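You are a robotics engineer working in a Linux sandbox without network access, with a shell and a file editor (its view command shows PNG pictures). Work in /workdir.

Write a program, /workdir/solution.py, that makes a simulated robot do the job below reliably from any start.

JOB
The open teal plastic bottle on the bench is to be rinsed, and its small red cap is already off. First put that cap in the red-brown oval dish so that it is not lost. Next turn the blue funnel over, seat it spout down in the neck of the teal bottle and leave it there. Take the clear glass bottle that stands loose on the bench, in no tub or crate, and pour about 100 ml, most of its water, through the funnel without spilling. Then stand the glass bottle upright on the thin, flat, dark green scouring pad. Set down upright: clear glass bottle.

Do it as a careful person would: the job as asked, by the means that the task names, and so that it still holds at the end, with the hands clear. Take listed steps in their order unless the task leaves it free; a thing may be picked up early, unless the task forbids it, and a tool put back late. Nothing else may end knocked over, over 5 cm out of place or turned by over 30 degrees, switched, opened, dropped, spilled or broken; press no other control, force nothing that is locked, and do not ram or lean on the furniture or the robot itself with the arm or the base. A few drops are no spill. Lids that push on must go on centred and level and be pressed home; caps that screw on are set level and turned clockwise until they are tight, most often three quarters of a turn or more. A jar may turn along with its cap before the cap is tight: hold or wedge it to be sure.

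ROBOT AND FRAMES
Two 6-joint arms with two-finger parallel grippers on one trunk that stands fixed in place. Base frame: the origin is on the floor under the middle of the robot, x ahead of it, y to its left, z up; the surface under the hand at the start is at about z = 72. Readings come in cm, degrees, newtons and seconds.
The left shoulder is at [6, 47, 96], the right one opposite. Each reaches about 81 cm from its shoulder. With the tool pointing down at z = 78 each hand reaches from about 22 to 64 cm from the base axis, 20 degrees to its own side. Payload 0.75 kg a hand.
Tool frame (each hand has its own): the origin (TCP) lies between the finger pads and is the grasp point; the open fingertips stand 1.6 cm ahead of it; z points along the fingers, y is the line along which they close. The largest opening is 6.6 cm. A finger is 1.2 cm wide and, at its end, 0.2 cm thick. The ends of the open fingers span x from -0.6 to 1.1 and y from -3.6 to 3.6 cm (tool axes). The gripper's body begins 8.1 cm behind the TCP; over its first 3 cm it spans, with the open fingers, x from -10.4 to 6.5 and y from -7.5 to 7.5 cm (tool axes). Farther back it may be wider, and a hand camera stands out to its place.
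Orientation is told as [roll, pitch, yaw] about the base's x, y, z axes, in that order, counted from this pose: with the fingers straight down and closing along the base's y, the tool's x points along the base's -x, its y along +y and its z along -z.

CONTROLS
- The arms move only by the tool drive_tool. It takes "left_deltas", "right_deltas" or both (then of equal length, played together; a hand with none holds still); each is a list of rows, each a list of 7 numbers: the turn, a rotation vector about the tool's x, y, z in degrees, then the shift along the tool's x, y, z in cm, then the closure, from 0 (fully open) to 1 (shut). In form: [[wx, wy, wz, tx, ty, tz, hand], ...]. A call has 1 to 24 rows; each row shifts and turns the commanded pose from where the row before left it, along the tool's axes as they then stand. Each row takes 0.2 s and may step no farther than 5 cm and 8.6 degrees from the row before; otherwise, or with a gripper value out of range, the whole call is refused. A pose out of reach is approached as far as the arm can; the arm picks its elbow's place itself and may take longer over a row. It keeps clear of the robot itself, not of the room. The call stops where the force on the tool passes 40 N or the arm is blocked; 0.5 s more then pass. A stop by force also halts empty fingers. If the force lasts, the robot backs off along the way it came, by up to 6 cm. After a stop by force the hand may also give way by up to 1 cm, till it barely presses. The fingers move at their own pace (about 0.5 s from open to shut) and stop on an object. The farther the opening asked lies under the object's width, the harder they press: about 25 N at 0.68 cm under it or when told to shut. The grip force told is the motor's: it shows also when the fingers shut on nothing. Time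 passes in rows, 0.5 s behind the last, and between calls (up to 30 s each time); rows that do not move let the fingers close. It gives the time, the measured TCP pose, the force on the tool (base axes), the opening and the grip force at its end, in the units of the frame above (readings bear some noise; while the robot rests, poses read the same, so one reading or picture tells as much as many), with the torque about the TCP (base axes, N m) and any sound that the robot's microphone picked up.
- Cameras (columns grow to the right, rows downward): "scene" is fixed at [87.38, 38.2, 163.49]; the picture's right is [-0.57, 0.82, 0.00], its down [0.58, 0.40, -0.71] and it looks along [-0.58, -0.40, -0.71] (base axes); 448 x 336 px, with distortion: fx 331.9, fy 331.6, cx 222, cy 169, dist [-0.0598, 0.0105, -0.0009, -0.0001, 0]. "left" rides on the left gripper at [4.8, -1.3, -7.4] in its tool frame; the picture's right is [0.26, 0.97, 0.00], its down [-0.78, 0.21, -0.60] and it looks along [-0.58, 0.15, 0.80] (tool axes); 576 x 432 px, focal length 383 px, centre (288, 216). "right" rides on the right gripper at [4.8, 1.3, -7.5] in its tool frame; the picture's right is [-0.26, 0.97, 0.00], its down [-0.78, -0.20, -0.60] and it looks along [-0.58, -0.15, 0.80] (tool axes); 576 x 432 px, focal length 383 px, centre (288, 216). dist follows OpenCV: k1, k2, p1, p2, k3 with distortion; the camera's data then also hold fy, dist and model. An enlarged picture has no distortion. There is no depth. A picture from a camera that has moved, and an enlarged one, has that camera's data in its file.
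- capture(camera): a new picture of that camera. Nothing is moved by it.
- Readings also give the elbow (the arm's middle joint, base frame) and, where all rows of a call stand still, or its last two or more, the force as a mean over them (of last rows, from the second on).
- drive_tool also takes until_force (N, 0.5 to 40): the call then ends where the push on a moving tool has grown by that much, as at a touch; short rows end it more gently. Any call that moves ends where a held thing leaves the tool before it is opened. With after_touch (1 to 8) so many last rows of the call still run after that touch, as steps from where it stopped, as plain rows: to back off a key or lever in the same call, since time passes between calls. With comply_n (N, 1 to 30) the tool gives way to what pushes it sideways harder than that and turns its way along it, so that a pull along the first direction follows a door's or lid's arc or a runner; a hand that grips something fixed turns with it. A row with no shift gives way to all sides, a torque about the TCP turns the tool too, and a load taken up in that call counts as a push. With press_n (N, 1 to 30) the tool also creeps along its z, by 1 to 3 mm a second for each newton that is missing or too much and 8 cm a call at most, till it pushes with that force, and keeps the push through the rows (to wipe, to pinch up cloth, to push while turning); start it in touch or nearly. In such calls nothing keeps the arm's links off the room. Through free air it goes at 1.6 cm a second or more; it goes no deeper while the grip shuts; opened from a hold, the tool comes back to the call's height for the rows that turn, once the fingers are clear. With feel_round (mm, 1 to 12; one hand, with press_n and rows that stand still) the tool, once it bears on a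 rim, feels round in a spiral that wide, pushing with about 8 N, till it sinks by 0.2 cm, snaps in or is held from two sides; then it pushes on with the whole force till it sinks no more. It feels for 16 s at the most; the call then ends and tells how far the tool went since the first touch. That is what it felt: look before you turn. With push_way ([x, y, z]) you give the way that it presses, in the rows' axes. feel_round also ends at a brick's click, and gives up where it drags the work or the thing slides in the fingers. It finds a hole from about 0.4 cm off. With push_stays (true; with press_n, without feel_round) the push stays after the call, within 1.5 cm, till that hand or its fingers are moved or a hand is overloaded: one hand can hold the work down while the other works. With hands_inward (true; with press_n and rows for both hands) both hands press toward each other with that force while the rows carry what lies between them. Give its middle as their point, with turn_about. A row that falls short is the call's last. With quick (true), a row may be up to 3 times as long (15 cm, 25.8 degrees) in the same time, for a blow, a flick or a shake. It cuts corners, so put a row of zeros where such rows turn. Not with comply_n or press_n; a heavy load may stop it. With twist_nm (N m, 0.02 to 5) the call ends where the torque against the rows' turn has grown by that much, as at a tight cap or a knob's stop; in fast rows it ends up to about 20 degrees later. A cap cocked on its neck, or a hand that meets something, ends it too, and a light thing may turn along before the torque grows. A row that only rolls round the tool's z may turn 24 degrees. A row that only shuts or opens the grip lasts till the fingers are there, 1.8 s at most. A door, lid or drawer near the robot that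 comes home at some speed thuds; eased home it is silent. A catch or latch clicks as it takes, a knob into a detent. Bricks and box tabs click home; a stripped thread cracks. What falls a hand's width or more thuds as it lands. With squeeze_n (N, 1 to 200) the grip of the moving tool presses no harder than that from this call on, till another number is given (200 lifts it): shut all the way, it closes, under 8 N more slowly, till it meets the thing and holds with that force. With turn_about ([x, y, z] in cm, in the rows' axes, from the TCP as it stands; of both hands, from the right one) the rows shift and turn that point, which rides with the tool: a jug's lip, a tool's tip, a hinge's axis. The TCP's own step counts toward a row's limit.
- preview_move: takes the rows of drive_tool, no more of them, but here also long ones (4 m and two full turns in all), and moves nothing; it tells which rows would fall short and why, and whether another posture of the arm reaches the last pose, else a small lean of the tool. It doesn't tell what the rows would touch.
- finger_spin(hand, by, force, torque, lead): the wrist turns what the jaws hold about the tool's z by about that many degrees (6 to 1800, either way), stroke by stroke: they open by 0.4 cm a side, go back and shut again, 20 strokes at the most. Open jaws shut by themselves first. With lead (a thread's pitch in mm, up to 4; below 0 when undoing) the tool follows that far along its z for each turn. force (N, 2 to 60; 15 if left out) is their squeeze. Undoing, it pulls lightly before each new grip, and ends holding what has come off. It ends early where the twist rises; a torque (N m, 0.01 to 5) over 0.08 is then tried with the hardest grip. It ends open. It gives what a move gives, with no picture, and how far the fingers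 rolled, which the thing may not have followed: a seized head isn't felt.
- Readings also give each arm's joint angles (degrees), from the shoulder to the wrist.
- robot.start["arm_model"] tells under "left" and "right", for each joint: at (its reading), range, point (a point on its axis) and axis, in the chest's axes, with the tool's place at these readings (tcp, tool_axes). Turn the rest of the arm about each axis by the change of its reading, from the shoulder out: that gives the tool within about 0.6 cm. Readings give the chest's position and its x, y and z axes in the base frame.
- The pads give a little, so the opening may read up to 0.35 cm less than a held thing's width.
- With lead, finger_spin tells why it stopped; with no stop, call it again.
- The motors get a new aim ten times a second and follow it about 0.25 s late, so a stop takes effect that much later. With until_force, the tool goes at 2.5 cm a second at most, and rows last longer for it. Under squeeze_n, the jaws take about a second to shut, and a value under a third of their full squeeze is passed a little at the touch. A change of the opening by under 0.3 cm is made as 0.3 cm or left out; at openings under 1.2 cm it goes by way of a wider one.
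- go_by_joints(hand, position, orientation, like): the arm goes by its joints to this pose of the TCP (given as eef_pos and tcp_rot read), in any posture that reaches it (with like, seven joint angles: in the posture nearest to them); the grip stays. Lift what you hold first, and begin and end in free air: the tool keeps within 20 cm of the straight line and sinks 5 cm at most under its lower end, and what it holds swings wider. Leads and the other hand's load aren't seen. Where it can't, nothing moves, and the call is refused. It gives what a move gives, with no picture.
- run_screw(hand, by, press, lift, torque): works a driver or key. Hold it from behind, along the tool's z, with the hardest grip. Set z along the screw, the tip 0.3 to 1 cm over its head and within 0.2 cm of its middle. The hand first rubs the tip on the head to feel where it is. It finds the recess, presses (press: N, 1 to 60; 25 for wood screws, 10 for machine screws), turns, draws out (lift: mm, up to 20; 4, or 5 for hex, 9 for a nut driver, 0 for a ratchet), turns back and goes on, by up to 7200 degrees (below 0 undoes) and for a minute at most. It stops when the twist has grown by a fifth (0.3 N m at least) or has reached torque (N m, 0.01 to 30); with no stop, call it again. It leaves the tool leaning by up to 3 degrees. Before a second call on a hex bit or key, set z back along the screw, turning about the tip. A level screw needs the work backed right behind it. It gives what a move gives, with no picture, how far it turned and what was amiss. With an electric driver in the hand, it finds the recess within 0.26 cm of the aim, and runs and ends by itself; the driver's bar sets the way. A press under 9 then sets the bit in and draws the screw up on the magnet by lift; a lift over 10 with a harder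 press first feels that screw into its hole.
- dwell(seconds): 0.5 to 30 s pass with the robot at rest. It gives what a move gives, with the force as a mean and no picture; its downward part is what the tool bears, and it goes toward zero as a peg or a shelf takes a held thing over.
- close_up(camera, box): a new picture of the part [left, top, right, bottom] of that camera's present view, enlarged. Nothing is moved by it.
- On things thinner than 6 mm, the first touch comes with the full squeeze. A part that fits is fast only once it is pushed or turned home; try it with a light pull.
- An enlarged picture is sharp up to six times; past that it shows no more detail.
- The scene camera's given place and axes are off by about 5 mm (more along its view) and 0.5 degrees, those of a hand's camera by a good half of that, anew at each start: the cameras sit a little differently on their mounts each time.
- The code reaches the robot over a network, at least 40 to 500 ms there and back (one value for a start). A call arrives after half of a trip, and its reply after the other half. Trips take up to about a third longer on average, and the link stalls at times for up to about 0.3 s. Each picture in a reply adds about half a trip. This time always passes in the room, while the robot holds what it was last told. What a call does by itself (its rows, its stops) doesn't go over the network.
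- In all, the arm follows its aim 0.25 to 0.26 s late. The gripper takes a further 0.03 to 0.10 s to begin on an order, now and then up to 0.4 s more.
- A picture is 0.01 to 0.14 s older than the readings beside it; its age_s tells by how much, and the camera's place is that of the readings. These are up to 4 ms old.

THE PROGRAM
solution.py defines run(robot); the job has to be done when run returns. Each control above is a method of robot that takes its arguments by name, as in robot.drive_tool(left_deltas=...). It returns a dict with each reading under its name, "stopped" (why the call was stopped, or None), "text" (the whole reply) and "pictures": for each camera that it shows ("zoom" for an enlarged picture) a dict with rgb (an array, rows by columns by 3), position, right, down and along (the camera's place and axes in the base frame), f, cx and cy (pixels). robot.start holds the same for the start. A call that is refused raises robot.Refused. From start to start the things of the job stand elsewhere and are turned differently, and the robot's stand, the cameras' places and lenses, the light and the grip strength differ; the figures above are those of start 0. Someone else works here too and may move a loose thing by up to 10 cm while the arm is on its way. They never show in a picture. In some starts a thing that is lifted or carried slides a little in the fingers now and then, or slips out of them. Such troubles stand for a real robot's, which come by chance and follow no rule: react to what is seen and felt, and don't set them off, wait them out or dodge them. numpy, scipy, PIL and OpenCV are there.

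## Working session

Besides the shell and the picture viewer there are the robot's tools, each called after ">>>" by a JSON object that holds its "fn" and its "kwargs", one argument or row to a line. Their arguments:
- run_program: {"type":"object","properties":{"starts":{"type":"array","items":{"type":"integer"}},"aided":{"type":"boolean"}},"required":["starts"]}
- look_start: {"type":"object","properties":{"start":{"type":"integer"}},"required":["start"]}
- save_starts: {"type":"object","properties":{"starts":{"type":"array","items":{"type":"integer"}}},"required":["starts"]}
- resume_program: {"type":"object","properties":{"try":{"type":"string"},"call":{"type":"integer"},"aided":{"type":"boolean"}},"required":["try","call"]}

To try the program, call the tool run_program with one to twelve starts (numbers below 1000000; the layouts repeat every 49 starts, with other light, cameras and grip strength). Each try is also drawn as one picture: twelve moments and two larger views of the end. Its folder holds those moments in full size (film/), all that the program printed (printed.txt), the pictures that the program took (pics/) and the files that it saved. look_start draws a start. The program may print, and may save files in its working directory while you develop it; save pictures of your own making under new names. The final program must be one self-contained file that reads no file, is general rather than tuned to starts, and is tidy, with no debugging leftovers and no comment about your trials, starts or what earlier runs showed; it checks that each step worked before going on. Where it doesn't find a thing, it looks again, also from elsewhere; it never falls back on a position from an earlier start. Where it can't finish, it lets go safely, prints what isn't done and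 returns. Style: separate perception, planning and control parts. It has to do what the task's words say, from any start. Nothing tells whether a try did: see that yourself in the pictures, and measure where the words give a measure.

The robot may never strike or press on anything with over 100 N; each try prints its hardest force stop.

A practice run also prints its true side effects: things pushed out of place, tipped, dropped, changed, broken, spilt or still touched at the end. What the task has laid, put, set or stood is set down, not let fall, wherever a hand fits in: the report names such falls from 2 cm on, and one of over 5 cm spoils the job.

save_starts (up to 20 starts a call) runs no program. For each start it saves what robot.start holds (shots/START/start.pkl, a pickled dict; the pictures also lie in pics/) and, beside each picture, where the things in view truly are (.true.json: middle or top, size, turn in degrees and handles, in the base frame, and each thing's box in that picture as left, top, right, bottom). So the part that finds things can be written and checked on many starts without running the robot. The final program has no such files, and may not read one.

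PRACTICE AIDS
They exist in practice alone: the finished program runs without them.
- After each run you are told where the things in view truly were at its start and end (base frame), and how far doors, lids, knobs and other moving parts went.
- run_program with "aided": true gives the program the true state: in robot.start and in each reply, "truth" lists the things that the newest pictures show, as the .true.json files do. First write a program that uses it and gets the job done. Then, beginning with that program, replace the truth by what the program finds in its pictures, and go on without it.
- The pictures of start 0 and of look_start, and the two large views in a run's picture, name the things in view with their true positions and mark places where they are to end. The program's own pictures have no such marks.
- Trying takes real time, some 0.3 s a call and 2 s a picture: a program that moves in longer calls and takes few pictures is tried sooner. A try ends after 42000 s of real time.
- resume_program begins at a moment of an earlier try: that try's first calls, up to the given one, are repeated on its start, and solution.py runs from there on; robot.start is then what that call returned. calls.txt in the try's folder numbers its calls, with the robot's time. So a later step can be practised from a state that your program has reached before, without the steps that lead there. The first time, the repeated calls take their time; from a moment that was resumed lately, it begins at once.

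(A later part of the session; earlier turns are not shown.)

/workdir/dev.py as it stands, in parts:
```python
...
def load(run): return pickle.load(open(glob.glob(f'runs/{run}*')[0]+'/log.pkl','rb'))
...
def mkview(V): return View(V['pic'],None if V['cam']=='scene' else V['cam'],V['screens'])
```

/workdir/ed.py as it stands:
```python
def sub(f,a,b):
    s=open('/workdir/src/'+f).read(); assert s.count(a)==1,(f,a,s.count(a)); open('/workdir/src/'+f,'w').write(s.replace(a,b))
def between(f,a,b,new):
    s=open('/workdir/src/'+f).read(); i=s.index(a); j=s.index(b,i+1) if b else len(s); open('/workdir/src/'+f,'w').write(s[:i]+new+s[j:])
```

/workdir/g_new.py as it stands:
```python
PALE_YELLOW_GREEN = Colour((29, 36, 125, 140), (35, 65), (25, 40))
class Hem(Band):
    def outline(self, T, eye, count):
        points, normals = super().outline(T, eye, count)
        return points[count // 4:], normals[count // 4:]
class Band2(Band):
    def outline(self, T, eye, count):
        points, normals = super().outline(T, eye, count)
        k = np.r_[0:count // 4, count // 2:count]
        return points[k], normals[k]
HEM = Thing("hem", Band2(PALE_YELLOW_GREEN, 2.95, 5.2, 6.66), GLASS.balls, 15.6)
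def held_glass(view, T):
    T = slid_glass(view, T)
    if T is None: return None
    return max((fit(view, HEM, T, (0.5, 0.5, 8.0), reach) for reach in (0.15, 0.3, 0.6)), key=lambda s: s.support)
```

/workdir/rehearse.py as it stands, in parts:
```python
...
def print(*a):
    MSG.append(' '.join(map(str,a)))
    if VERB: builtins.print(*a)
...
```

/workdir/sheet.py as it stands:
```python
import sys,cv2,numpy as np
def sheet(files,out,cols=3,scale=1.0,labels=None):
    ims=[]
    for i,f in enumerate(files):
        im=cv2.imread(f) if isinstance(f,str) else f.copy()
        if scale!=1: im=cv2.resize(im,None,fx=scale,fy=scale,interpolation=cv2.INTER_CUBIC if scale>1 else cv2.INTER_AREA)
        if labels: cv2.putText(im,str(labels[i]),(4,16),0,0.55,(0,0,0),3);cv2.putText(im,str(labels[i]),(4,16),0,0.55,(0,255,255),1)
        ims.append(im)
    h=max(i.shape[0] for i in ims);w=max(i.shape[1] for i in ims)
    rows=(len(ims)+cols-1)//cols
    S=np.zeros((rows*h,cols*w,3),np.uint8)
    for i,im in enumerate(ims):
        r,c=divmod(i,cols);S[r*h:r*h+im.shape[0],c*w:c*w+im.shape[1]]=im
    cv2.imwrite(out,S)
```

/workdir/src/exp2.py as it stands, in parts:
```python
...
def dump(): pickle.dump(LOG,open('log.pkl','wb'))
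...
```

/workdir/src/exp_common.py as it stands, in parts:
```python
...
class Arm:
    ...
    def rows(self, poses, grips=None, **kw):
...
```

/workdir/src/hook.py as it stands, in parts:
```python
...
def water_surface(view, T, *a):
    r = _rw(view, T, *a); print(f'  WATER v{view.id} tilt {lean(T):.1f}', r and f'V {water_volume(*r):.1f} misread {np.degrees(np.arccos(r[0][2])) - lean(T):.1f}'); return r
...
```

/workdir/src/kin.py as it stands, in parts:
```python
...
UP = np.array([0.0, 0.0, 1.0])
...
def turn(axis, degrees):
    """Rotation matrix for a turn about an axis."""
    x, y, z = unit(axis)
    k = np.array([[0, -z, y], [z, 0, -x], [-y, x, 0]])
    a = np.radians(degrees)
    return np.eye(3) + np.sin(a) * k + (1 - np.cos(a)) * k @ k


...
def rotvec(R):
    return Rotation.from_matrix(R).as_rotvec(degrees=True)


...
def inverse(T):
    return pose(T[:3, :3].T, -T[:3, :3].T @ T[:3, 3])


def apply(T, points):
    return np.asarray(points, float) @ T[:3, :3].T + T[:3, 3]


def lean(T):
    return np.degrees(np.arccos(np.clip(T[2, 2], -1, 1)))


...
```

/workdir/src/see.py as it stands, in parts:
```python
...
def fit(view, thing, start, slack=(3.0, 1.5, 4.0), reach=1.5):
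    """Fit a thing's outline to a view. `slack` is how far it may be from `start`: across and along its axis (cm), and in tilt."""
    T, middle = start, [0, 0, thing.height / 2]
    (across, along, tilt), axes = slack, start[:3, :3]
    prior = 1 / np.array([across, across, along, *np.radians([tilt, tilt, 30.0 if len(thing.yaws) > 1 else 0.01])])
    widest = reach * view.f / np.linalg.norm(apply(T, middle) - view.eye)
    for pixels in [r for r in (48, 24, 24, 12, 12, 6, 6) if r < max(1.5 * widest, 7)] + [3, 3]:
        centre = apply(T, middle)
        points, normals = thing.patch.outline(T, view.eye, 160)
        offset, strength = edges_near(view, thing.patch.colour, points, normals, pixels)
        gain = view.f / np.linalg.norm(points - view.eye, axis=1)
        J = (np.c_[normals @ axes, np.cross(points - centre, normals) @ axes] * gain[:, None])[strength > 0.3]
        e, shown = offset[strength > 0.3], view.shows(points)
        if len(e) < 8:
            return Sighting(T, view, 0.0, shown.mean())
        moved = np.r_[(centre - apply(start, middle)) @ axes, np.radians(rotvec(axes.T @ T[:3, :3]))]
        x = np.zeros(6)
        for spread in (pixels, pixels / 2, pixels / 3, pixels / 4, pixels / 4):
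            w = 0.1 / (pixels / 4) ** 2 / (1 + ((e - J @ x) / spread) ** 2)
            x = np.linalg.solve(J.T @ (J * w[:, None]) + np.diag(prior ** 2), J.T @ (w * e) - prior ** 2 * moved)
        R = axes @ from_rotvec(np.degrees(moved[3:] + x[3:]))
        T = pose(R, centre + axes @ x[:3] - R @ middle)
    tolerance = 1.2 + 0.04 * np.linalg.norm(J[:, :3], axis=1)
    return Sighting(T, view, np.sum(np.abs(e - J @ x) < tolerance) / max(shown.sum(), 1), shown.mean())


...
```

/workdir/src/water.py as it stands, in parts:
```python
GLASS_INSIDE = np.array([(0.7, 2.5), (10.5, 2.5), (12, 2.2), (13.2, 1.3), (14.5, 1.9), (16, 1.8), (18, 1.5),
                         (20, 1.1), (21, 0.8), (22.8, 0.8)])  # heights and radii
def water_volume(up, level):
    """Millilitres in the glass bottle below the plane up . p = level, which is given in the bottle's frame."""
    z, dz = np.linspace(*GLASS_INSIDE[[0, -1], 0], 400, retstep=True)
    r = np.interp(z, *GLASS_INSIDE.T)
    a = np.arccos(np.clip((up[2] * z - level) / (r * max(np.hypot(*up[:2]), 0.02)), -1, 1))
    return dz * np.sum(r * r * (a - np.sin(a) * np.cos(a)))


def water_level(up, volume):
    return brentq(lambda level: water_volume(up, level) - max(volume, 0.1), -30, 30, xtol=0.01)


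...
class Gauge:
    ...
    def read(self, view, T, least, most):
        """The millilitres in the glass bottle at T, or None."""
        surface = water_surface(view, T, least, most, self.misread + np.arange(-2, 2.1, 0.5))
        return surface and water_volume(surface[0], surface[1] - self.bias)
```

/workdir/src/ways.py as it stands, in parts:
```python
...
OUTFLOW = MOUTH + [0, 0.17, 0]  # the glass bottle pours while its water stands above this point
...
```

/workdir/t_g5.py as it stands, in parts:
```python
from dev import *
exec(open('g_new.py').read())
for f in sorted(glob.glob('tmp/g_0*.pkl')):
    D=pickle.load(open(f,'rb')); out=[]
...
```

```bash
cd /workdir && cat > t_g6.py <<'E'
from dev import *
exec(open('g_new.py').read())
out={}
for f in sorted(glob.glob('tmp/g_0*.pkl'))[int(sys.argv[1])::2]:
    D=pickle.load(open(f,'rb')); rows=[]
    for V in D['hand']:
        V['pic']['rgb']=cv2.imdecode(V['pic']['rgb'],1); v=mkview(V); T=V['seen'][0][2]
        if T is None or lean(T)<15: continue
        S=held_glass(v,T)
        if S is None: continue
        first=V['id'] in D['ids'][:7]
        if V['id'] not in D['ids']: continue
        lo,hi=(95,200) if first else (8,120)
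        a=water_surface(v,S.T,lo,hi,np.arange(-8,8.1,0.5)); b=water_surface(v,T,lo,hi,np.arange(-8,8.1,0.5))
        rows.append(dict(first=first,T=T,T2=S.T,sup=S.support,a=a,b=b,id=V['id']))
    name=f[6:-4].replace('start','')
    pickle.dump(rows,open(f'tmp/h_{name}.pkl','wb'))
    fm=lambda s,T: '%3.0f(%4.1f)'%(water_volume(*s),np.degrees(np.arccos(s[0][2]))-lean(T)) if s else '    -    '
    print(name.ljust(8),*[fm(r['a'],r['T2'])+('' if r['first'] else '*') for r in rows])
    print(' old'.ljust(8),*[fm(r['b'],r['T'])+('' if r['first'] else '*') for r in rows])
E
export OMP_NUM_THREADS=1; python t_g6.py 0 > tmp/o0.txt & python t_g6.py 1 > tmp/o1.txt; wait; cat tmp/o0.txt tmp/o1.txt
```

```text
031_107 
 old    
031_110  131( 2.0) 132( 1.0) 124( 5.5) 132( 3.5) 131( 3.5) 129( 3.0) 129( 3.0)  65( 1.5)*  36( 3.5)*  31( 2.0)*
 old     133( 2.0) 133( 1.5) 126( 6.0) 133( 3.5) 134( 3.5) 133( 3.0) 133( 3.0)  67( 1.5)*  39( 3.5)*  32( 2.5)*
031_138  133( 0.0) 133(-0.5) 133( 0.0) 134( 0.5) 134( 1.0) 131( 0.5) 130( 0.5)  42( 2.0)*  37( 2.0)*  34(-0.5)*
 old     134(-0.5) 135(-1.5) 136(-0.5) 138( 0.0) 140( 0.5) 136( 0.5) 137( 0.5)  49( 2.0)*  43( 2.0)*  36( 0.5)*
036_104  134(-3.5) 135(-4.0) 129(-1.5) 133(-1.5) 135(-1.5) 138(-1.5) 136(-1.5)  22( 8.0)*  54(-3.0)*  41(-3.0)*  25(-1.5)*
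 old     131( 0.0) 131(-1.0) 122( 1.0) 123( 0.5) 122( 0.0) 115(-0.5) 112(-0.5)  57( 0.5)*  36( 1.0)*  31(-0.5)*  17( 2.0)*
036_107  133( 1.0) 132(-0.5) 131( 1.0) 133( 1.0) 133( 1.5) 131( 1.0) 129( 1.0)  37( 8.0)*  39( 2.5)*  26( 2.0)*
 old     129( 3.0) 129( 1.5) 127( 2.5) 125( 2.0) 124( 2.0) 123( 1.5) 121( 1.0)  35( 8.0)*  34( 3.5)*  20( 4.0)*
036_111  135( 0.0) 134(-1.0) 134(-1.0) 132(-1.0) 132(-1.5) 130(-2.0) 127(-1.5)  29( 8.0)*  31( 8.0)*  16( 6.0)*
 old     135(-2.0) 135(-2.5) 136(-2.0) 138(-2.0) 139(-2.5) 137(-2.0) 137(-2.0)  37( 8.0)*  47(-1.5)*  20( 5.5)*
036_127  133(-5.0) 136(-7.5) 137(-8.0) 139(-6.0) 141(-5.5) 137(-5.5) 144(-5.0)  27( 6.5)*  46(-4.0)*  45(-4.5)*  45(-8.0)*
 old     131(-2.5) 127(-2.5) 130(-5.0) 127(-4.0) 130(-4.5) 128(-4.5) 126(-4.5)  17( 7.0)*  42(-3.0)*  34(-3.0)*  26(-4.0)*
037_102  132( 1.5) 133( 1.5) 130( 3.5) 135( 3.5) 136( 2.5) 134( 2.0) 132( 2.5)  60( 4.5)*  41( 2.0)*
 old     127( 4.0) 132( 2.0) 126( 4.0) 133( 3.5) 133( 2.5) 134( 2.0) 131( 2.5)  57( 4.5)*  37( 2.5)*
037_127  131(-4.0) 127(-4.0) 140(-8.0) 134(-6.0) 137(-6.0) 140(-6.0) 141(-6.5)  54(-5.5)*  47(-5.5)*  53(-8.0)*  59( 6.0)*
 old     129(-2.5) 127(-3.5) 128(-4.5) 127(-4.0) 126(-4.5) 126(-5.0) 121(-4.5)  49(-4.0)*  39(-3.5)*  36(-5.0)*  28(-6.0)*
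041_102  130( 2.5) 136( 0.5) 130( 4.0) 135( 3.0) 135( 3.0) 133( 2.5) 133( 3.0)  63( 3.5)*  43( 2.5)*  38( 0.5)*  33( 0.0)*
 old     126( 5.0) 130( 3.0) 126( 5.0) 131( 4.0) 132( 3.0) 131( 2.5) 126( 3.5)  60( 4.0)*  43( 2.5)*  37( 1.5)*  31( 1.0)*
041_138  131( 0.0) 134(-1.0) 135( 0.0) 135( 0.5) 133( 1.0) 130( 0.0) 128( 0.0)  49( 1.0)*  39( 1.5)*  36( 0.0)*
 old     134(-1.0) 135(-1.5) 136(-0.5) 137( 0.0) 139( 0.5) 137( 0.5) 136( 0.5)  54( 2.0)*  45( 1.5)*  40( 0.5)*
041_60   136(-4.0) 137(-4.5) 137(-5.5) 130(-4.0) 135(-3.0) 136(-5.0) 136(-4.0)  25( 7.0)*  15( 7.0)*  38(-2.5)*  32(-4.0)*
 old     133(-4.5) 134(-5.0) 135(-6.0) 131(-3.0) 136(-3.0) 135(-4.5) 136(-4.5)  24( 7.0)*  14( 7.5)*  38(-2.0)*  32(-3.5)*
042_215  132(-2.0) 134(-3.0) 132(-3.0) 136(-2.5) 135(-2.5) 134(-2.5) 132(-2.0)  16( 8.0)*  11( 8.0)*  35(-2.0)*
 old     134(-3.0) 134(-4.0) 136(-4.0) 136(-3.5) 138(-3.5) 139(-3.0) 138(-3.0)  19( 8.0)*  13( 8.0)*  40(-3.0)*
042_217  130( 1.5) 131( 1.0) 132( 0.5) 130( 0.5) 131( 1.0) 128( 0.5) 124( 0.5)  34( 8.0)*  55(-0.5)*  43( 0.5)*  36( 0.5)*  32( 0.0)*
 old     132( 1.0) 132( 0.5) 130( 1.0) 131( 1.0) 132( 1.0) 128( 0.5) 127( 0.5)  34( 8.0)*  56( 0.5)*  44( 1.0)*  37( 0.5)*  32( 0.5)*
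042_220  134(-4.0) 133(-4.5) 133(-3.5) 136(-3.5) 137(-3.5) 137(-4.0) 136(-3.0)  24( 8.0)*  11( 7.5)*   8( 8.0)*  29( 1.0)*
 old     134(-2.0) 134(-2.5) 135(-2.5) 135(-3.0) 133(-2.5) 133(-2.5) 129(-2.5)  19( 8.0)*   9( 8.0)*  41(-2.0)*  26( 2.0)*
042_222  131( 1.0) 131( 0.0) 132( 2.0) 134( 1.5) 135( 1.5) 130( 1.5) 130( 1.0)  46( 5.5)*  39( 2.5)*
 old     134( 1.5) 134( 1.0) 139( 1.5) 141( 2.0) 141( 2.0) 139( 2.0) 133( 2.0)  48( 4.5)*  38( 3.5)*
042_224  131( 2.5) 132( 1.0) 132( 1.5) 133( 2.0) 134( 2.0) 130( 2.0) 128( 2.0)  77(-1.5)*  55( 1.5)*     -    *  40( 1.5)*
 old     130( 3.0) 131( 2.0) 130( 2.0) 132( 2.0) 133( 2.0) 129( 2.0) 126( 2.0)  78(-1.0)*  46( 1.5)*  44( 8.0)*  33( 1.5)*
042_226  129( 2.0) 129( 2.0) 127( 2.0) 130( 2.5) 127( 1.5) 123( 1.5) 120( 1.0)  71( 1.0)*  36( 4.0)*  32( 3.5)*  21( 3.0)*
 old     133( 1.5) 134( 1.0) 133( 1.5) 134( 2.0) 134( 1.5) 131( 1.5) 131( 1.5)  24( 5.5)*  45( 3.0)*  38( 5.0)*  26( 4.5)*
031_108  132(-3.5) 136(-6.0) 132(-4.5) 134(-4.0) 136(-4.0) 135(-3.5) 134(-3.5)  45(-0.5)*  35(-3.0)*
 old     133(-5.5) 138(-6.0) 141(-7.0) 144(-5.0) 146(-4.5) 150(-4.0) 151(-4.0)  58(-1.0)*  48(-3.0)*
031_112  133( 2.0) 106(-7.0) 129( 2.5) 138( 1.5) 133( 2.0) 132( 3.5) 133( 3.0)  81( 3.0)*  29(-1.5)*
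 old     130( 4.0) 130( 3.5) 130( 3.5) 131( 3.0) 132( 2.5) 130( 2.5) 130( 2.5)  82( 0.5)*  26( 1.0)*
036_100  132(-1.0) 133(-1.5) 134(-1.0) 136(-1.0) 138(-0.5) 138( 0.0) 135( 0.0)  38( 8.0)*  40( 2.0)*
 old     133( 0.0) 133(-0.5) 135(-0.5) 136( 0.0) 136( 0.0) 138( 0.0) 135( 0.0)  39( 8.0)*  38( 2.5)*
036_106  126( 4.5) 126( 4.0) 126( 3.5) 122( 3.5) 124( 3.0) 120( 3.0) 118( 3.0)  63( 4.5)*  33( 4.5)*     -    *  37( 7.5)*  23( 5.5)*
 old     131( 3.5) 130( 3.5) 131( 3.5) 131( 3.5) 128( 3.5) 126( 3.5) 128( 3.5)  68( 3.0)*  36( 3.5)*     -    *     -    *  24( 5.0)*
036_109  139(-6.0) 134(-5.0) 139(-5.0) 135(-3.0) 137(-3.0) 139(-3.0) 135(-4.0)  25( 6.5)*  41(-2.0)*  32(-2.5)*
 old     133(-4.0) 134(-5.0) 136(-5.5) 131(-2.5) 133(-3.5) 136(-3.5) 134(-3.5)  25( 6.5)*  41(-2.0)*  33(-2.0)*
036_116  129( 0.0) 129( 0.0) 131( 0.0) 134( 0.5) 137( 0.0) 133( 1.0) 130( 1.5)  36( 5.5)*  74( 8.0)*  11( 4.0)*  12( 2.0)*
 old     135(-2.0) 136(-1.5) 138( 0.0) 141( 0.0) 143( 0.0) 141( 1.5) 141( 1.5)  45( 8.0)*  92( 8.0)*  17( 7.0)*  20( 3.0)*
036_138  132( 0.5) 134(-0.5) 134( 0.0) 134( 0.5) 134( 0.5) 131( 0.5) 128( 0.5)  57( 1.0)*  42( 1.5)*  29( 1.0)*
 old     134( 0.0) 136(-1.0) 136(-0.5) 137( 0.0) 137( 0.5) 137( 0.5) 137( 0.5)  61( 2.0)*  48( 2.0)*  36( 0.5)*
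037_105  136(-6.5) 136(-7.5) 136(-7.5) 137(-7.5) 138(-8.0) 141(-7.5) 141(-7.5)  19( 2.5)*  11( 3.0)*
 old     136(-7.0) 136(-8.0) 137(-7.5) 139(-7.5) 142(-7.5) 141(-7.0) 143(-7.0)  22( 3.0)*  12( 3.5)*
041_101  132(-3.0) 132(-3.5) 132(-3.5) 131(-2.5) 130(-2.5) 130(-2.5) 126(-2.5)  38( 0.5)*  34( 0.0)*  29(-1.0)*
 old     131(-1.0) 129(-2.0) 129(-2.0) 127(-1.5) 127(-2.5) 125(-2.5) 124(-2.5)  36( 0.5)*  32( 0.0)*  27(-0.5)*
041_109  133(-4.0) 134(-5.5) 135(-6.0) 130(-3.5) 135(-3.5) 136(-4.0) 135(-3.5)  25( 6.5)*  40(-1.0)*  37(-2.0)*
 old     133(-4.5) 134(-5.0) 135(-5.5) 131(-3.5) 137(-3.0) 137(-4.0) 135(-4.0)  23( 7.5)*  40(-1.5)*  38(-3.0)*
041_59   136(-4.0) 137(-4.5) 135(-4.0) 137(-3.0) 134(-3.5) 137(-2.5) 135(-3.0)  52(-2.0)*  39(-3.5)*
 old     136(-4.0) 140(-5.0) 140(-5.0) 143(-4.0) 146(-3.5) 147(-3.0) 146(-3.0)  61(-2.0)*  46(-3.0)*
041_94   131(-3.0) 131(-3.0) 130(-3.5) 132(-4.0) 132(-3.5) 131(-3.0) 128(-3.0)  46(-5.0)*  16( 7.5)*  35(-3.0)*  16(-0.5)*
 old     131(-2.5) 129(-2.5) 130(-3.0) 129(-3.0) 130(-3.0) 130(-3.0) 125(-3.0)  34( 8.0)*  15( 8.0)*  35(-2.5)*  17(-0.5)*
042_216  127(-1.0) 127(-1.5) 125( 0.5) 126(-0.5) 125(-1.0) 122(-1.0) 118(-0.5)  45( 0.0)*  30(-0.5)*  18( 0.0)*  20( 0.0)*
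 old     118( 3.0) 115( 2.0) 109( 3.0) 105( 2.0) 103( 0.5)  97( 0.0)  95(-0.5) 112( 7.5)* 119( 6.0)* 116( 5.0)*  12( 1.5)*
042_218  130( 1.5) 133( 1.0) 128( 1.5) 130( 1.5) 130( 2.0) 130( 1.0) 128( 1.0)  32( 8.0)*  16( 7.5)*  37( 2.5)*  31( 1.0)*
 old     129( 2.5) 129( 1.0) 129( 2.0) 131( 1.5) 130( 1.5) 127( 1.5) 128( 1.5)  31( 8.0)*  15( 8.0)*  37( 2.5)*  29( 1.5)*
042_221  130( 0.0) 133(-2.0) 129(-1.0) 132( 0.0) 132( 0.0) 131(-0.5) 127(-1.5)  83(-3.0)*  45( 0.5)*  36(-0.5)*  33(-1.5)*
 old     131( 0.5) 130( 0.0) 130(-1.0) 133( 0.0) 131( 0.5) 128( 0.0) 128(-1.0)  83(-1.5)*  46( 0.5)*  38(-0.5)*  32(-1.0)*
042_223  127( 3.0) 128( 3.0) 125( 4.0) 127( 3.0) 127( 3.0) 124( 2.5) 121( 2.5)  78( 3.0)*  47( 5.5)*  40( 4.5)*  29( 5.0)*
 old     123( 6.0) 122( 6.0) 118( 6.0) 115( 4.5) 111( 4.0) 106( 3.5) 100( 3.0)  60( 4.0)*  35( 6.0)*  25( 6.5)*  18( 7.0)*
042_225  143(-8.0) 138(-5.0) 140(-6.5) 138(-5.5) 138(-3.0) 145(-3.5) 146(-4.0) 116(-3.5)*  45( 7.5)*  57(-4.0)*  44(-2.5)*  31(-4.5)*
 old     140(-4.5) 141(-5.5) 145(-5.5) 148(-4.0) 152(-3.5) 155(-3.0) 157(-3.0) 120(-0.5)* 107(-1.5)*  60(-0.5)*  49( 2.0)*  35(-1.0)*
```

```bash
cd /workdir && python - <<'E'
from ed import *
sub('see.py','''    prior = 1 / np.array([across, across, along, *np.radians([tilt, tilt, 30.0 if len(thing.yaws) > 1 else 0.01])])''','''    prior = 1 / np.r_[across, across, along, np.radians(np.r_[tilt * np.ones(2), 30.0 if len(thing.yaws) > 1 else 0.01])]''')
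E
cat > t_g7.py <<'E'
from dev import *
exec(open('g_new.py').read())
VAR={'free':(0.5,0.5,8.0),'pivot':(0.5,0.5,np.array([0.7,8.0])),'stiff':(0.5,0.5,np.array([0.7,3.0]))}
for f in sorted(glob.glob('tmp/g_0*.pkl'))[int(sys.argv[1])::2]:
    D=pickle.load(open(f,'rb')); name=f[6:-4].replace('start',''); res={}
    W=[V for V in D['hand'] if V['id'] in D['ids'] and V['seen'][0][2] is not None]
    if len(W)<8: continue
    for V in W: V['pic']['rgb']=cv2.imdecode(V['pic']['rgb'],1); V['v']=mkview(V)
    for var,slack in [('old',None)]+list(VAR.items()):
        rows=[]
        for V in W:
            T=V['seen'][0][2]; sup=1
            if slack: S=max((fit(V['v'],HEM,T,slack,reach) for reach in (0.15,0.3,0.6)),key=lambda s:s.support); T2,sup=S.T,S.support
            else: T2=T
            first=V['id'] in D['ids'][:7]
            if first: s=water_surface(V['v'],T2,95,200,np.arange(-8,8.1,0.5))
            else:
                mis=np.median([np.degrees(np.arccos(r['s'][0][2]))-lean(r['T2']) for r in rows if r['first'] and r['s']][-4:])
                s=water_surface(V['v'],T2,38 if rows[-1]['first'] else 8,125,mis+np.arange(-2,2.1,0.5))
            rows.append(dict(first=first,T=T,T2=T2,sup=sup,s=s,id=V['id'],eye=V['v'].eye))
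        res[var]=rows
    pickle.dump(res,open(f'tmp/h_{name}.pkl','wb'))
E
rm tmp/h_*; export OMP_NUM_THREADS=1; python t_g7.py 0 & python t_g7.py 1; wait
cat > t_g8.py <<'E'
from dev import *
LAB={'031_108':-41,'031_110':34,'031_112':30.5,'031_138':37.6,'036_100':-41,'036_104':32,'036_106':34.5,'036_107':34,'036_116':21,'036_127':36,'036_138':37,'037_105':-41,'037_127':32,'041_101':35,'041_102':31,'041_109':-41,'041_138':39.5,'041_59':39.5,'041_60':36,'041_94':32.5,'042_215':-40,'042_216':28,'042_217':-41,'042_218':35,'042_220':-41,'042_221':31,'042_222':-41,'042_223':-36,'042_224':37,'042_225':28,'042_226':29}
E={}
for f in sorted(glob.glob('tmp/h_0*.pkl')):
    name=f[6:-4]; res=pickle.load(open(f,'rb')); out=[]
    for var,rows in res.items():
        cal=[r['s'] for r in rows if r['first'] and r['s']]
        b=np.median([(l-water_level(u,132.))/np.hypot(*u[:2]) for u,l in cal[-4:]])
        rd=[r for r in rows if not r['first']]; s=rd[-1]['s']
        v0,v1=(water_volume(*s),water_volume(s[0],s[1]-b)) if s else (np.nan,np.nan)
        out.append(f'{var} b{b:5.2f} {v0:3.0f} {v1:3.0f} s{rd[-1]["sup"]:.1f}|')
        if LAB.get(name,-1)>0: E.setdefault(var,[]).append((v0-LAB[name],v1-LAB[name],b))
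    print(name.ljust(8),str(LAB.get(name)).ljust(5),*out)
for var,e in E.items():
    e=np.array(e); print(var,'median',np.nanmedian(e,0),'mad',1.48*np.nanmedian(np.abs(e-np.nanmedian(e,0)),0),'std',np.nanstd(e,0))
E
python t_g8.py
```

```text
031_108  -41   old b 0.38  48  32 s1.0| free b 0.05  35  33 s0.7| pivot b 0.06  35  32 s0.7| stiff b 0.06  34  31 s0.7|
031_110  34    old b 0.01  32  32 s1.0| free b-0.03  31  32 s0.7| pivot b-0.03  30  32 s0.7| stiff b-0.03  31  32 s0.7|
031_112  30.5  old b-0.03  26  27 s1.0| free b 0.02  25  24 s0.7| pivot b 0.00  26  26 s0.8| stiff b-0.02  26  27 s0.8|
031_138  37.6  old b 0.12  36  32 s1.0| free b 0.02  34  33 s0.7| pivot b 0.00  32  32 s0.7| stiff b 0.00  35  35 s0.7|
036_100  -41   old b 0.10  39  34 s1.0| free b 0.11  40  35 s0.8| pivot b 0.12  39  34 s0.8| stiff b 0.13  39  34 s0.8|
036_104  32    old b-0.28  17  26 s1.0| free b 0.07  25  22 s0.8| pivot b 0.07  25  22 s0.8| stiff b 0.09  25  22 s0.8|
036_106  34.5  old b-0.07  24  27 s1.0| free b-0.20  23  31 s0.9| pivot b-0.20  24  32 s0.9| stiff b-0.20  23  31 s0.9|
036_107  34    old b-0.17  21  27 s1.0| free b-0.00  26  26 s0.9| pivot b-0.01  26  26 s0.9| stiff b-0.01  26  27 s0.9|
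036_109  None  old b 0.03  33  31 s1.0| free b 0.09  32  28 s0.8| pivot b 0.08  32  29 s0.8| stiff b 0.05  31  29 s0.8|
036_111  None  old b 0.13  35  30 s1.0| free b-0.02  31  32 s0.8| pivot b-0.02  30  31 s0.8| stiff b-0.02  31  32 s0.8|
036_116  21    old b 0.20  20  14 s1.0| free b 0.04  12  11 s0.9| pivot b 0.05  12  10 s0.9| stiff b 0.04  13  12 s0.9|
036_127  36    old b-0.09  26  29 s1.0| free b 0.24  45  35 s0.8| pivot b 0.17  44  37 s0.8| stiff b 0.18  46  38 s0.8|
036_138  37    old b 0.11  36  32 s1.0| free b 0.01  29  29 s0.8| pivot b 0.02  32  31 s0.8| stiff b 0.02  30  29 s0.8|
037_102  None  old b 0.03  37  36 s1.0| free b 0.06  41  38 s0.6| pivot b 0.06  40  37 s0.6| stiff b 0.06  40  37 s0.6|
037_105  -41   old b 0.25  42  32 s1.0| free b 0.18  40  32 s0.6| pivot b 0.19  39  31 s0.6| stiff b 0.19  39  31 s0.6|
037_127  32    old b-0.16  28  34 s1.0| free b 0.16 nan nan s0.7| pivot b 0.19 nan nan s0.7| stiff b 0.21  28  22 s0.6|
041_101  35    old b-0.14  27  32 s1.0| free b-0.03  29  31 s0.5| pivot b-0.03  29  30 s0.5| stiff b-0.04  30  31 s0.5|
041_102  31    old b-0.03  31  32 s1.0| free b 0.03  31  30 s0.7| pivot b 0.02  31  30 s0.7| stiff b 0.03  31  30 s0.7|
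041_109  -41   old b 0.08  38  35 s1.0| free b 0.06  37  34 s0.7| pivot b 0.07  40  37 s0.7| stiff b 0.06  38  35 s0.7|
041_138  39.5  old b 0.12  40  35 s1.0| free b-0.00  36  36 s0.8| pivot b-0.00  37  37 s0.8| stiff b-0.00  34  34 s0.8|
041_59   39.5  old b 0.33  46  32 s1.0| free b 0.07  39  36 s0.7| pivot b 0.06  39  36 s0.8| stiff b 0.05  38  36 s0.8|
041_60   36    old b 0.07  32  29 s1.0| free b 0.07  32  29 s0.7| pivot b 0.06  33  31 s0.7| stiff b 0.05  34  32 s0.7|
041_94   32.5  old b-0.07  17  19 s1.0| free b-0.01  27  27 s0.7| pivot b-0.02  17  18 s0.7| stiff b-0.03  17  18 s0.8|
042_215  -40   old b 0.14  40  34 s1.0| free b 0.05  35  33 s0.9| pivot b 0.05  35  33 s0.9| stiff b 0.03  35  34 s0.9|
042_216  28    old b-0.65  11  35 s1.0| free b-0.17  21  28 s0.9| pivot b-0.17  19  26 s0.9| stiff b-0.17  19  25 s0.9|
042_217  -41   old b-0.04  31  32 s1.0| free b-0.06  32  35 s0.7| pivot b-0.08  33  36 s0.7| stiff b-0.07  32  35 s0.7|
042_218  35    old b-0.05  29  31 s1.0| free b-0.04  31  33 s0.8| pivot b-0.05  29  31 s0.8| stiff b-0.05  30  31 s0.8|
042_220  -41   old b 0.03  33  32 s1.0| free b 0.11  36  32 s0.8| pivot b 0.11  36  32 s0.8| stiff b 0.10  37  33 s0.8|
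042_221  31    old b-0.05  32  34 s1.0| free b-0.01  31  31 s0.7| pivot b 0.01  31  31 s0.7| stiff b 0.02  32  31 s0.7|
042_222  -41   old b 0.16  38  32 s1.0| free b 0.01  39  39 s0.8| pivot b-0.02  36  36 s0.8| stiff b-0.00  35  35 s0.8|
042_223  -36   old b-0.43  22  37 s1.0| free b-0.13  31  36 s0.8| pivot b-0.13  29  34 s0.8| stiff b-0.13  31  36 s0.8|
042_224  37    old b-0.02  33  34 s1.0| free b-0.01  40  41 s0.5| pivot b-0.02  39  40 s0.5| stiff b-0.03  40  41 s0.5|
042_225  28    old b 0.50  35  17 s1.0| free b 0.24  31  22 s0.7| pivot b 0.25  31  22 s0.7| stiff b 0.30  31  20 s0.6|
042_226  29    old b 0.02  28  28 s1.0| free b-0.14  21  26 s0.7| pivot b-0.16  22  28 s0.7| stiff b-0.15  23  28 s0.7|
old median [-3.78 -5.01 -0.03] mad [5.48 3.38 0.16] std [6.56 4.39 0.22]
free median [-4.28 -3.38  0.  ] mad [4.78 3.69 0.06] std [4.65 3.33 0.11]
pivot median [-5.12 -4.28  0.  ] mad [4.74 2.98 0.06] std [5.16 4.02 0.11]
stiff median [-4.87 -3.83 -0.  ] mad [4.19 4.32 0.06] std [5.21 4.22 0.11]
```

```bash
cd /workdir && cat t_rounds.py && python t_rounds.py 041 042 | cut -c1-220; python - <<'E'
exec(open('/workdir/dev.py').read())
for t in range(88,103): up=turn([1,0,0],-t)[2]; print(t,round(water_volume(up,up@OUTFLOW),1),end='; ')
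E
cat > t_g9.py <<'E'
from dev import *
exec(open('t_g8.py').read().split('E={}')[0].split('\n',1)[1])
for z0 in (0.7,0.9,1.1,1.3):
  GLASS_INSIDE[0,0]=z0; dv=(z0-0.7)*19.6
  for var in ('old','free'):
    e=[];c=[];ser=[]
    for f in sorted(glob.glob('tmp/h_0*.pkl')):
        name=f[6:-4]; rows=pickle.load(open(f,'rb'))[var]
        cal=[r['s'] for r in rows if r['first'] and r['s']]
        if len(cal)==7: ser.append([water_volume(*s)-132+dv for s in cal])
        b=np.median([(l-water_level(u,132.-dv))/np.hypot(*u[:2]) for u,l in cal[-4:]])
        s=[r for r in rows if not r['first']][-1]['s']
        if s and name in LAB: (e if LAB[name]>0 else c).append(water_volume(s[0],s[1]-b)-abs(LAB[name])+dv)
    print(z0,var,'%.1f %.1f'%(np.median(e),np.std(e)),np.round(c),np.median(ser,0).round(1))
E
python t_g9.py
```

```text
import sys,glob,re
for run in sorted(sum([glob.glob(f'runs/{a}*') for a in sys.argv[1:]],[])):
    out=[]; seen=False; cal=[]
    for l in open(run+'/trace.txt'):
        w=l.split()
        if l.startswith('  PROBE peak'):
            if not seen: out.append(f'V0 {float(w[8])+100:.0f} m{w[10]} b{w[12]} ({" ".join(cal[-4:])})')
            seen=True; out.append(f'| {w[4]}:')
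        elif l.startswith('  WATER') and seen: out.append('-' if w[4]=='None' else f'{float(w[5]):.0f}({w[7]})')
        elif l.startswith('  WATER'): cal.append('-' if w[4]=='None' else w[7])
        elif l.startswith('About'): out.append('=> '+w[1])
    if out: print(run[5:].replace('start',''),*out)
041_101 V0 132 m-2.5 b-0.13 (-1.5 -2.5 -2.5 -2.5) | 93.8: 39(-0.5) | 93.2: 34(-0.5) | 93.9: 27(-0.5) => 100
041_102 V0 129 m3.3 b0.03 (4.0 3.0 2.5 3.5) | 93.2: 60(4.3) | 94.5: 43(2.3) | 94.6: 37(1.3) | 95.1: 31(1.3) => 99
041_109 V0 133 m-3.7 b0.05 (-3.5 -3.0 -4.0 -4.0) | 93.3: 55(-1.7) | 93.7: 40(-1.7) | 93.6: 38(-3.2) => 97
041_138 V0 135 m0.5 b0.03 (0.0 0.5 0.5 0.5) | 93.5: 54(2.0) | 93.5: 45(1.5) | 93.3: 40(0.5) => 97
041_59 V0 138 m-3.2 b0.15 (-4.0 -3.5 -3.0 -3.0) | 93.2: 61(-1.7) | 93.2: 46(-3.3) => 98
041_60 V0 133 m-3.7 b0.05 (-3.0 -3.0 -4.5 -4.5) | 93.5: 54(-2.2) | 92.7: 48(-2.2) | 94.1: 40(-2.7) | 94.8: 32(-3.8) => 103
041_94 V0 131 m-3.0 b-0.03 (-3.0 -3.0 -3.0 -3.0) | 93.0: 48(-5.0) | 93.5: 49(-1.5) | 94.9: 35(-2.5) | 95.1: 17(-1.0) => 113
042_215 V0 134 m-3.2 b0.09 (-3.5 -3.5 -3.0 -3.0) | 93.0: 62(-1.7) | 93.2: 48(-1.2) | 93.9: 40(-2.8) => 98
042_216 V0 108 m0.3 b-0.03 (2.0 0.5 0.0 -0.5) | 95.0: 30(1.2) | 95.0: 19(2.2) | 95.6: - 10(1.8) => 97
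042_217 V0 133 m0.7 b-0.07 (1.0 1.0 0.5 0.5) | 92.4: 89(-0.8) | 93.6: 56(0.2) | 94.3: 44(0.8) | 94.7: 36(0.8) | 94.7: 31(0.8) => 99
042_218 V0 130 m1.5 b-0.03 (1.5 1.5 1.5 1.5) | 92.7: 69(2.0) | 93.9: 46(2.5) | 94.5: 37(2.5) | 94.9: 30(1.5) => 99
042_220 V0 135 m-2.5 b-0.03 (-3.0 -2.5 -2.5 -2.5) | 92.5: 58(-0.5) | 93.2: 48(-1.0) | 93.7: 40(-2.0) | 93.8: 33(-2.0) => 100
042_221 V0 131 m0.0 b-0.05 (0.0 0.5 0.0 -1.0) | 92.7: 83(-1.5) | 94.0: 46(0.5) | 94.7: 38(-0.5) | 95.2: 32(-1.0) => 98
042_222 V0 137 m2.0 b0.03 (2.0 2.0 2.0 2.0) | 92.6: 50(4.0) | 92.8: 38(3.5) => 100
042_223 V0 121 m3.7 b-0.15 (4.5 4.0 3.5 3.0) | 93.1: 60(4.2) | 93.9: 35(5.8) | 94.8: 26(5.8) | 95.2: 22(5.2) => 94
042_224 V0 132 m2.0 b-0.05 (2.0 2.0 2.0 2.0) | 92.5: 65(2.5) | 94.1: 46(1.5) | 94.6: - 33(1.5) => 96
042_225 V0 142 m-3.3 b0.21 (-4.0 -3.5 -3.0 -3.0) | 93.3: 123(-1.3) | 93.4: 107(-1.8) | 95.8: 62(-1.3) | 96.2: 61(-1.3) | 96.7: 35(-1.2) => 115
042_226 V0 134 m1.5 b-0.05 (2.0 1.5 1.5 1.5) | 92.6: 84(0.0) | 93.8: 45(3.0) | 94.3: 42(3.5) | 95.2: 28(3.5) => 104
88 170.0; 89 150.7; 90 131.2; 91 112.0; 92 93.1; 93 74.9; 94 57.8; 95 42.2; 96 28.8; 97 19.0; 98 12.4; 99 8.0; 100 5.2; 101 3.6; 102 2.6; 0.7 old -5.0 4.4 [-9. -7. -9. -6. -6. -9. -9. -9.  1.] [ 0.6  1.1 -0.   0.5  1.2  1.  -1.1]
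0.7 free -3.4 3.3 [-8. -6. -9. -7. -7. -6. -9. -2. -0.] [-0.2  1.1 -0.1  1.7  2.  -0.2 -1.9]
0.9 old -2.6 4.3 [-7. -4. -7. -4. -4. -6. -6. -7.  4.] [ 0.6  1.1 -0.   0.5  1.2  1.2 -0.3]
0.9 free -1.1 3.2 [-6. -4. -6. -5. -5. -4. -7. -0.  2.] [-0.2  1.  -0.1  1.7  2.   0.2 -1.2]
1.1 old -0.3 4.1 [-4. -2. -4. -2. -1. -4. -4. -4.  6.] [ 0.6  1.1 -0.   0.5  1.2  1.4  0.4]
1.1 free 1.2 3.1 [-3. -1. -4. -2. -2. -2. -4.  2.  4.] [-0.2  1.  -0.2  1.7  1.9  0.7 -0.3]
1.3 old 2.3 4.0 [-2.  1. -2.  1.  1. -2. -1. -2.  8.] [ 0.6  1.  -0.1  0.5  1.2  1.7  1.3]
1.3 free 3.4 3.0 [-0.  1. -1. -0.  0.  1. -2.  4.  6.] [-0.2  1.  -0.2  1.7  1.9  1.   0.6]
```

```bash
cd /workdir && cat > t_g10.py <<'E'
from dev import *
for f in sorted(glob.glob('tmp/h_0*.pkl')):
    name=f[6:-4]; rows=pickle.load(open(f,'rb'))['pivot']
    E=[inverse(r['T'])@r['T2'] for r in rows]
    d=np.array([apply(e,6.66*UP)-6.66*UP for e in E])
    print(name.ljust(8),'pivot',*['%3.0f'%rotvec(e[:3,:3])[1] for e in E],'| x',np.median(d[:,0]).round(2),'+-',d[:,0].std().round(2),'y',np.median(d[:,1]).round(2),'+-',d[:,1].std().round(2), 'sup %.2f'%np.median([r['sup'] for r in rows]))
E
python t_g10.py; grep "in hand" runs/042_start225/trace.txt | cut -c1-60 | head -30
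```

```text
031_108  pivot   1   0   0   0   0   0   0   0   1 | x 0.05 +- 0.18 y -0.29 +- 0.04 sup 0.83
031_110  pivot   1  -0  -0  -0  -0  -0   0   0   1  -0 | x 0.02 +- 0.03 y -0.05 +- 0.02 sup 0.83
031_112  pivot   3   2   1   4   0   4   4   3   3 | x -0.56 +- 0.14 y 0.14 +- 0.03 sup 0.90
031_138  pivot   1   1   2   1   1   0  -0  -2  -2  -2 | x -0.09 +- 0.03 y -0.09 +- 0.02 sup 0.82
036_100  pivot  -1  -1  -1  -1  -1  -1  -1  -1  -1 | x -0.13 +- 0.01 y 0.07 +- 0.03 sup 0.87
036_104  pivot  -3  -3  -4  -3  -2  -1  -1  -3  -3  -3  -3 | x 0.27 +- 0.02 y 0.32 +- 0.03 sup 0.90
036_106  pivot  -1  -1  -1  -1  -1  -1  -1   1   2   2   2   1 | x -0.25 +- 0.1 y -0.06 +- 0.02 sup 0.88
036_107  pivot   0  -0  -0  -0  -0   0   0  -1  -1  -1 | x -0.0 +- 0.01 y 0.16 +- 0.03 sup 0.94
036_109  pivot  -3  -1   1   2   2   2  -1  -0   0  -0 | x 0.05 +- 0.17 y -0.0 +- 0.03 sup 0.82
036_111  pivot   2   2   1   0   0  -1  -0  -1  -0  -1 | x 0.1 +- 0.03 y -0.17 +- 0.02 sup 0.87
036_116  pivot  -2  -1   0  -0  -0  -0  -1  -5  -5  -5  -5 | x 0.37 +- 0.11 y -0.24 +- 0.09 sup 0.92
036_127  pivot   0  -1  -1   0  -2  -1   1  -0  -2  -1  -1 | x 0.13 +- 0.15 y 0.29 +- 0.08 sup 0.69
036_138  pivot  -0   1   1   0  -0  -1  -2  -2  -2  -2 | x -0.1 +- 0.03 y -0.07 +- 0.03 sup 0.86
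037_102  pivot   0  -0  -0   0   0  -0   0  -0   0 | x 0.02 +- 0.15 y 0.05 +- 0.04 sup 0.66
037_105  pivot   2   1   1   0  -0   0  -0   1   1 | x 0.06 +- 0.03 y -0.07 +- 0.03 sup 0.86
037_127  pivot  -0   1  -2  -2  -2  -2  -2  -3  -1  -1  -2 | x 0.29 +- 0.4 y 0.29 +- 0.13 sup 0.69
041_101  pivot   1   0   0   0   0   0  -0  -0  -1  -0 | x 0.03 +- 0.06 y 0.09 +- 0.05 sup 0.62
041_102  pivot  -1  -1  -0  -0   0  -0   0   0   1   1  -0 | x 0.06 +- 0.21 y 0.06 +- 0.07 sup 0.68
041_109  pivot   0   1   0  -1  -0   1   1   0   0  -0 | x 0.02 +- 0.02 y -0.03 +- 0.02 sup 0.79
041_138  pivot   0   1   1   2   1  -2  -1  -1  -2  -2 | x -0.07 +- 0.03 y -0.09 +- 0.02 sup 0.88
041_59   pivot   1  -1   2   2  -0   2   2   0   1 | x -0.18 +- 0.21 y -0.18 +- 0.03 sup 0.82
041_60   pivot   2   2   2  -1  -0   0   2   1  -0  -0   0 | x -0.04 +- 0.03 y 0.0 +- 0.02 sup 0.83
041_94   pivot   0   0  -1   0  -0   0   1  -0   0  -0   0 | x -0.03 +- 0.02 y 0.04 +- 0.04 sup 0.78
042_215  pivot   0   2   1   1   1   1   1   1   1   0 | x -0.04 +- 0.02 y -0.11 +- 0.01 sup 0.92
042_216  pivot  -0   0  -0  -0  -0  -0  -1  -0  -1   2   2 | x 0.5 +- 0.39 y 0.39 +- 0.03 sup 0.87
042_217  pivot  -1  -1  -1  -2  -1  -1  -1  -1  -1  -0  -1  -1 | x -0.01 +- 0.02 y -0.02 +- 0.02 sup 0.90
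042_218  pivot   0   2  -0   0  -0   0   0   0   0   0   0 | x -0.01 +- 0.01 y 0.02 +- 0.02 sup 0.78
042_220  pivot  -1  -2  -2   0   0   0  -0   0   0  -0   0 | x 0.0 +- 0.02 y 0.08 +- 0.03 sup 0.80
042_221  pivot  -1   0  -1  -1  -1  -1  -2  -2  -1  -0  -1 | x -0.0 +- 0.02 y 0.06 +- 0.04 sup 0.71
042_222  pivot   0  -0  -2   1  -1  -4  -1  -5  -0 | x -0.38 +- 0.05 y -0.02 +- 0.01 sup 0.75
042_223  pivot  -1  -1  -1  -1  -1  -1  -1  -0  -0  -0  -0 | x -0.18 +- 0.02 y 0.37 +- 0.02 sup 0.94
042_224  pivot  -1  -1  -2   0   0   0  -0   0   1   2   1 | x 0.07 +- 0.2 y -0.01 +- 0.11 sup 0.63
042_225  pivot  -8  -4  -6  -5  -1  -3  -3  -0  -0  -5  -6  -7 | x 0.09 +- 0.33 y -0.08 +- 0.08 sup 0.81
042_226  pivot  -1  -1  -1   1  -0  -0   0   0  -0  -2  -2 | x -0.23 +- 0.11 y -0.1 +- 0.02 sup 0.85
  v39 c138 in hand: [ 0.3   0.   -0.72]
  v42 c142 in hand: [ 0.06 -0.   -0.8 ]
  v43 c146 in hand: [ 0.91  0.   -0.49]
  v44 c149 in hand: [ 0.88 -0.   -0.5 ]
  v45 c152 in hand: [ 0.86 -0.   -0.51]
  v46 c155 in hand: [ 0.88 -0.   -0.5 ]
  v47 c158 in hand: [ 0.84 -0.   -0.52]
  v48 c161 in hand: [ 0.86 -0.   -0.51]
  v49 c164 in hand: [ 0.84 -0.   -0.52]
  v51 c173 in hand: [ 0.86 -0.   -0.51]
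  v53 c183 in hand: [ 0.86 -0.   -0.51]
  v55 c194 in hand: [ 0.86 -0.   -0.51]
  v57 c204 in hand: [ 1.19 -0.   -0.39]
  v59 c215 in hand: [ 1.26 -0.   -0.37]
  v60 c226 in hand: [ 1.38 -0.   -0.32]
  v63 c233 in hand: [ 1.38 -0.   -0.32]
```

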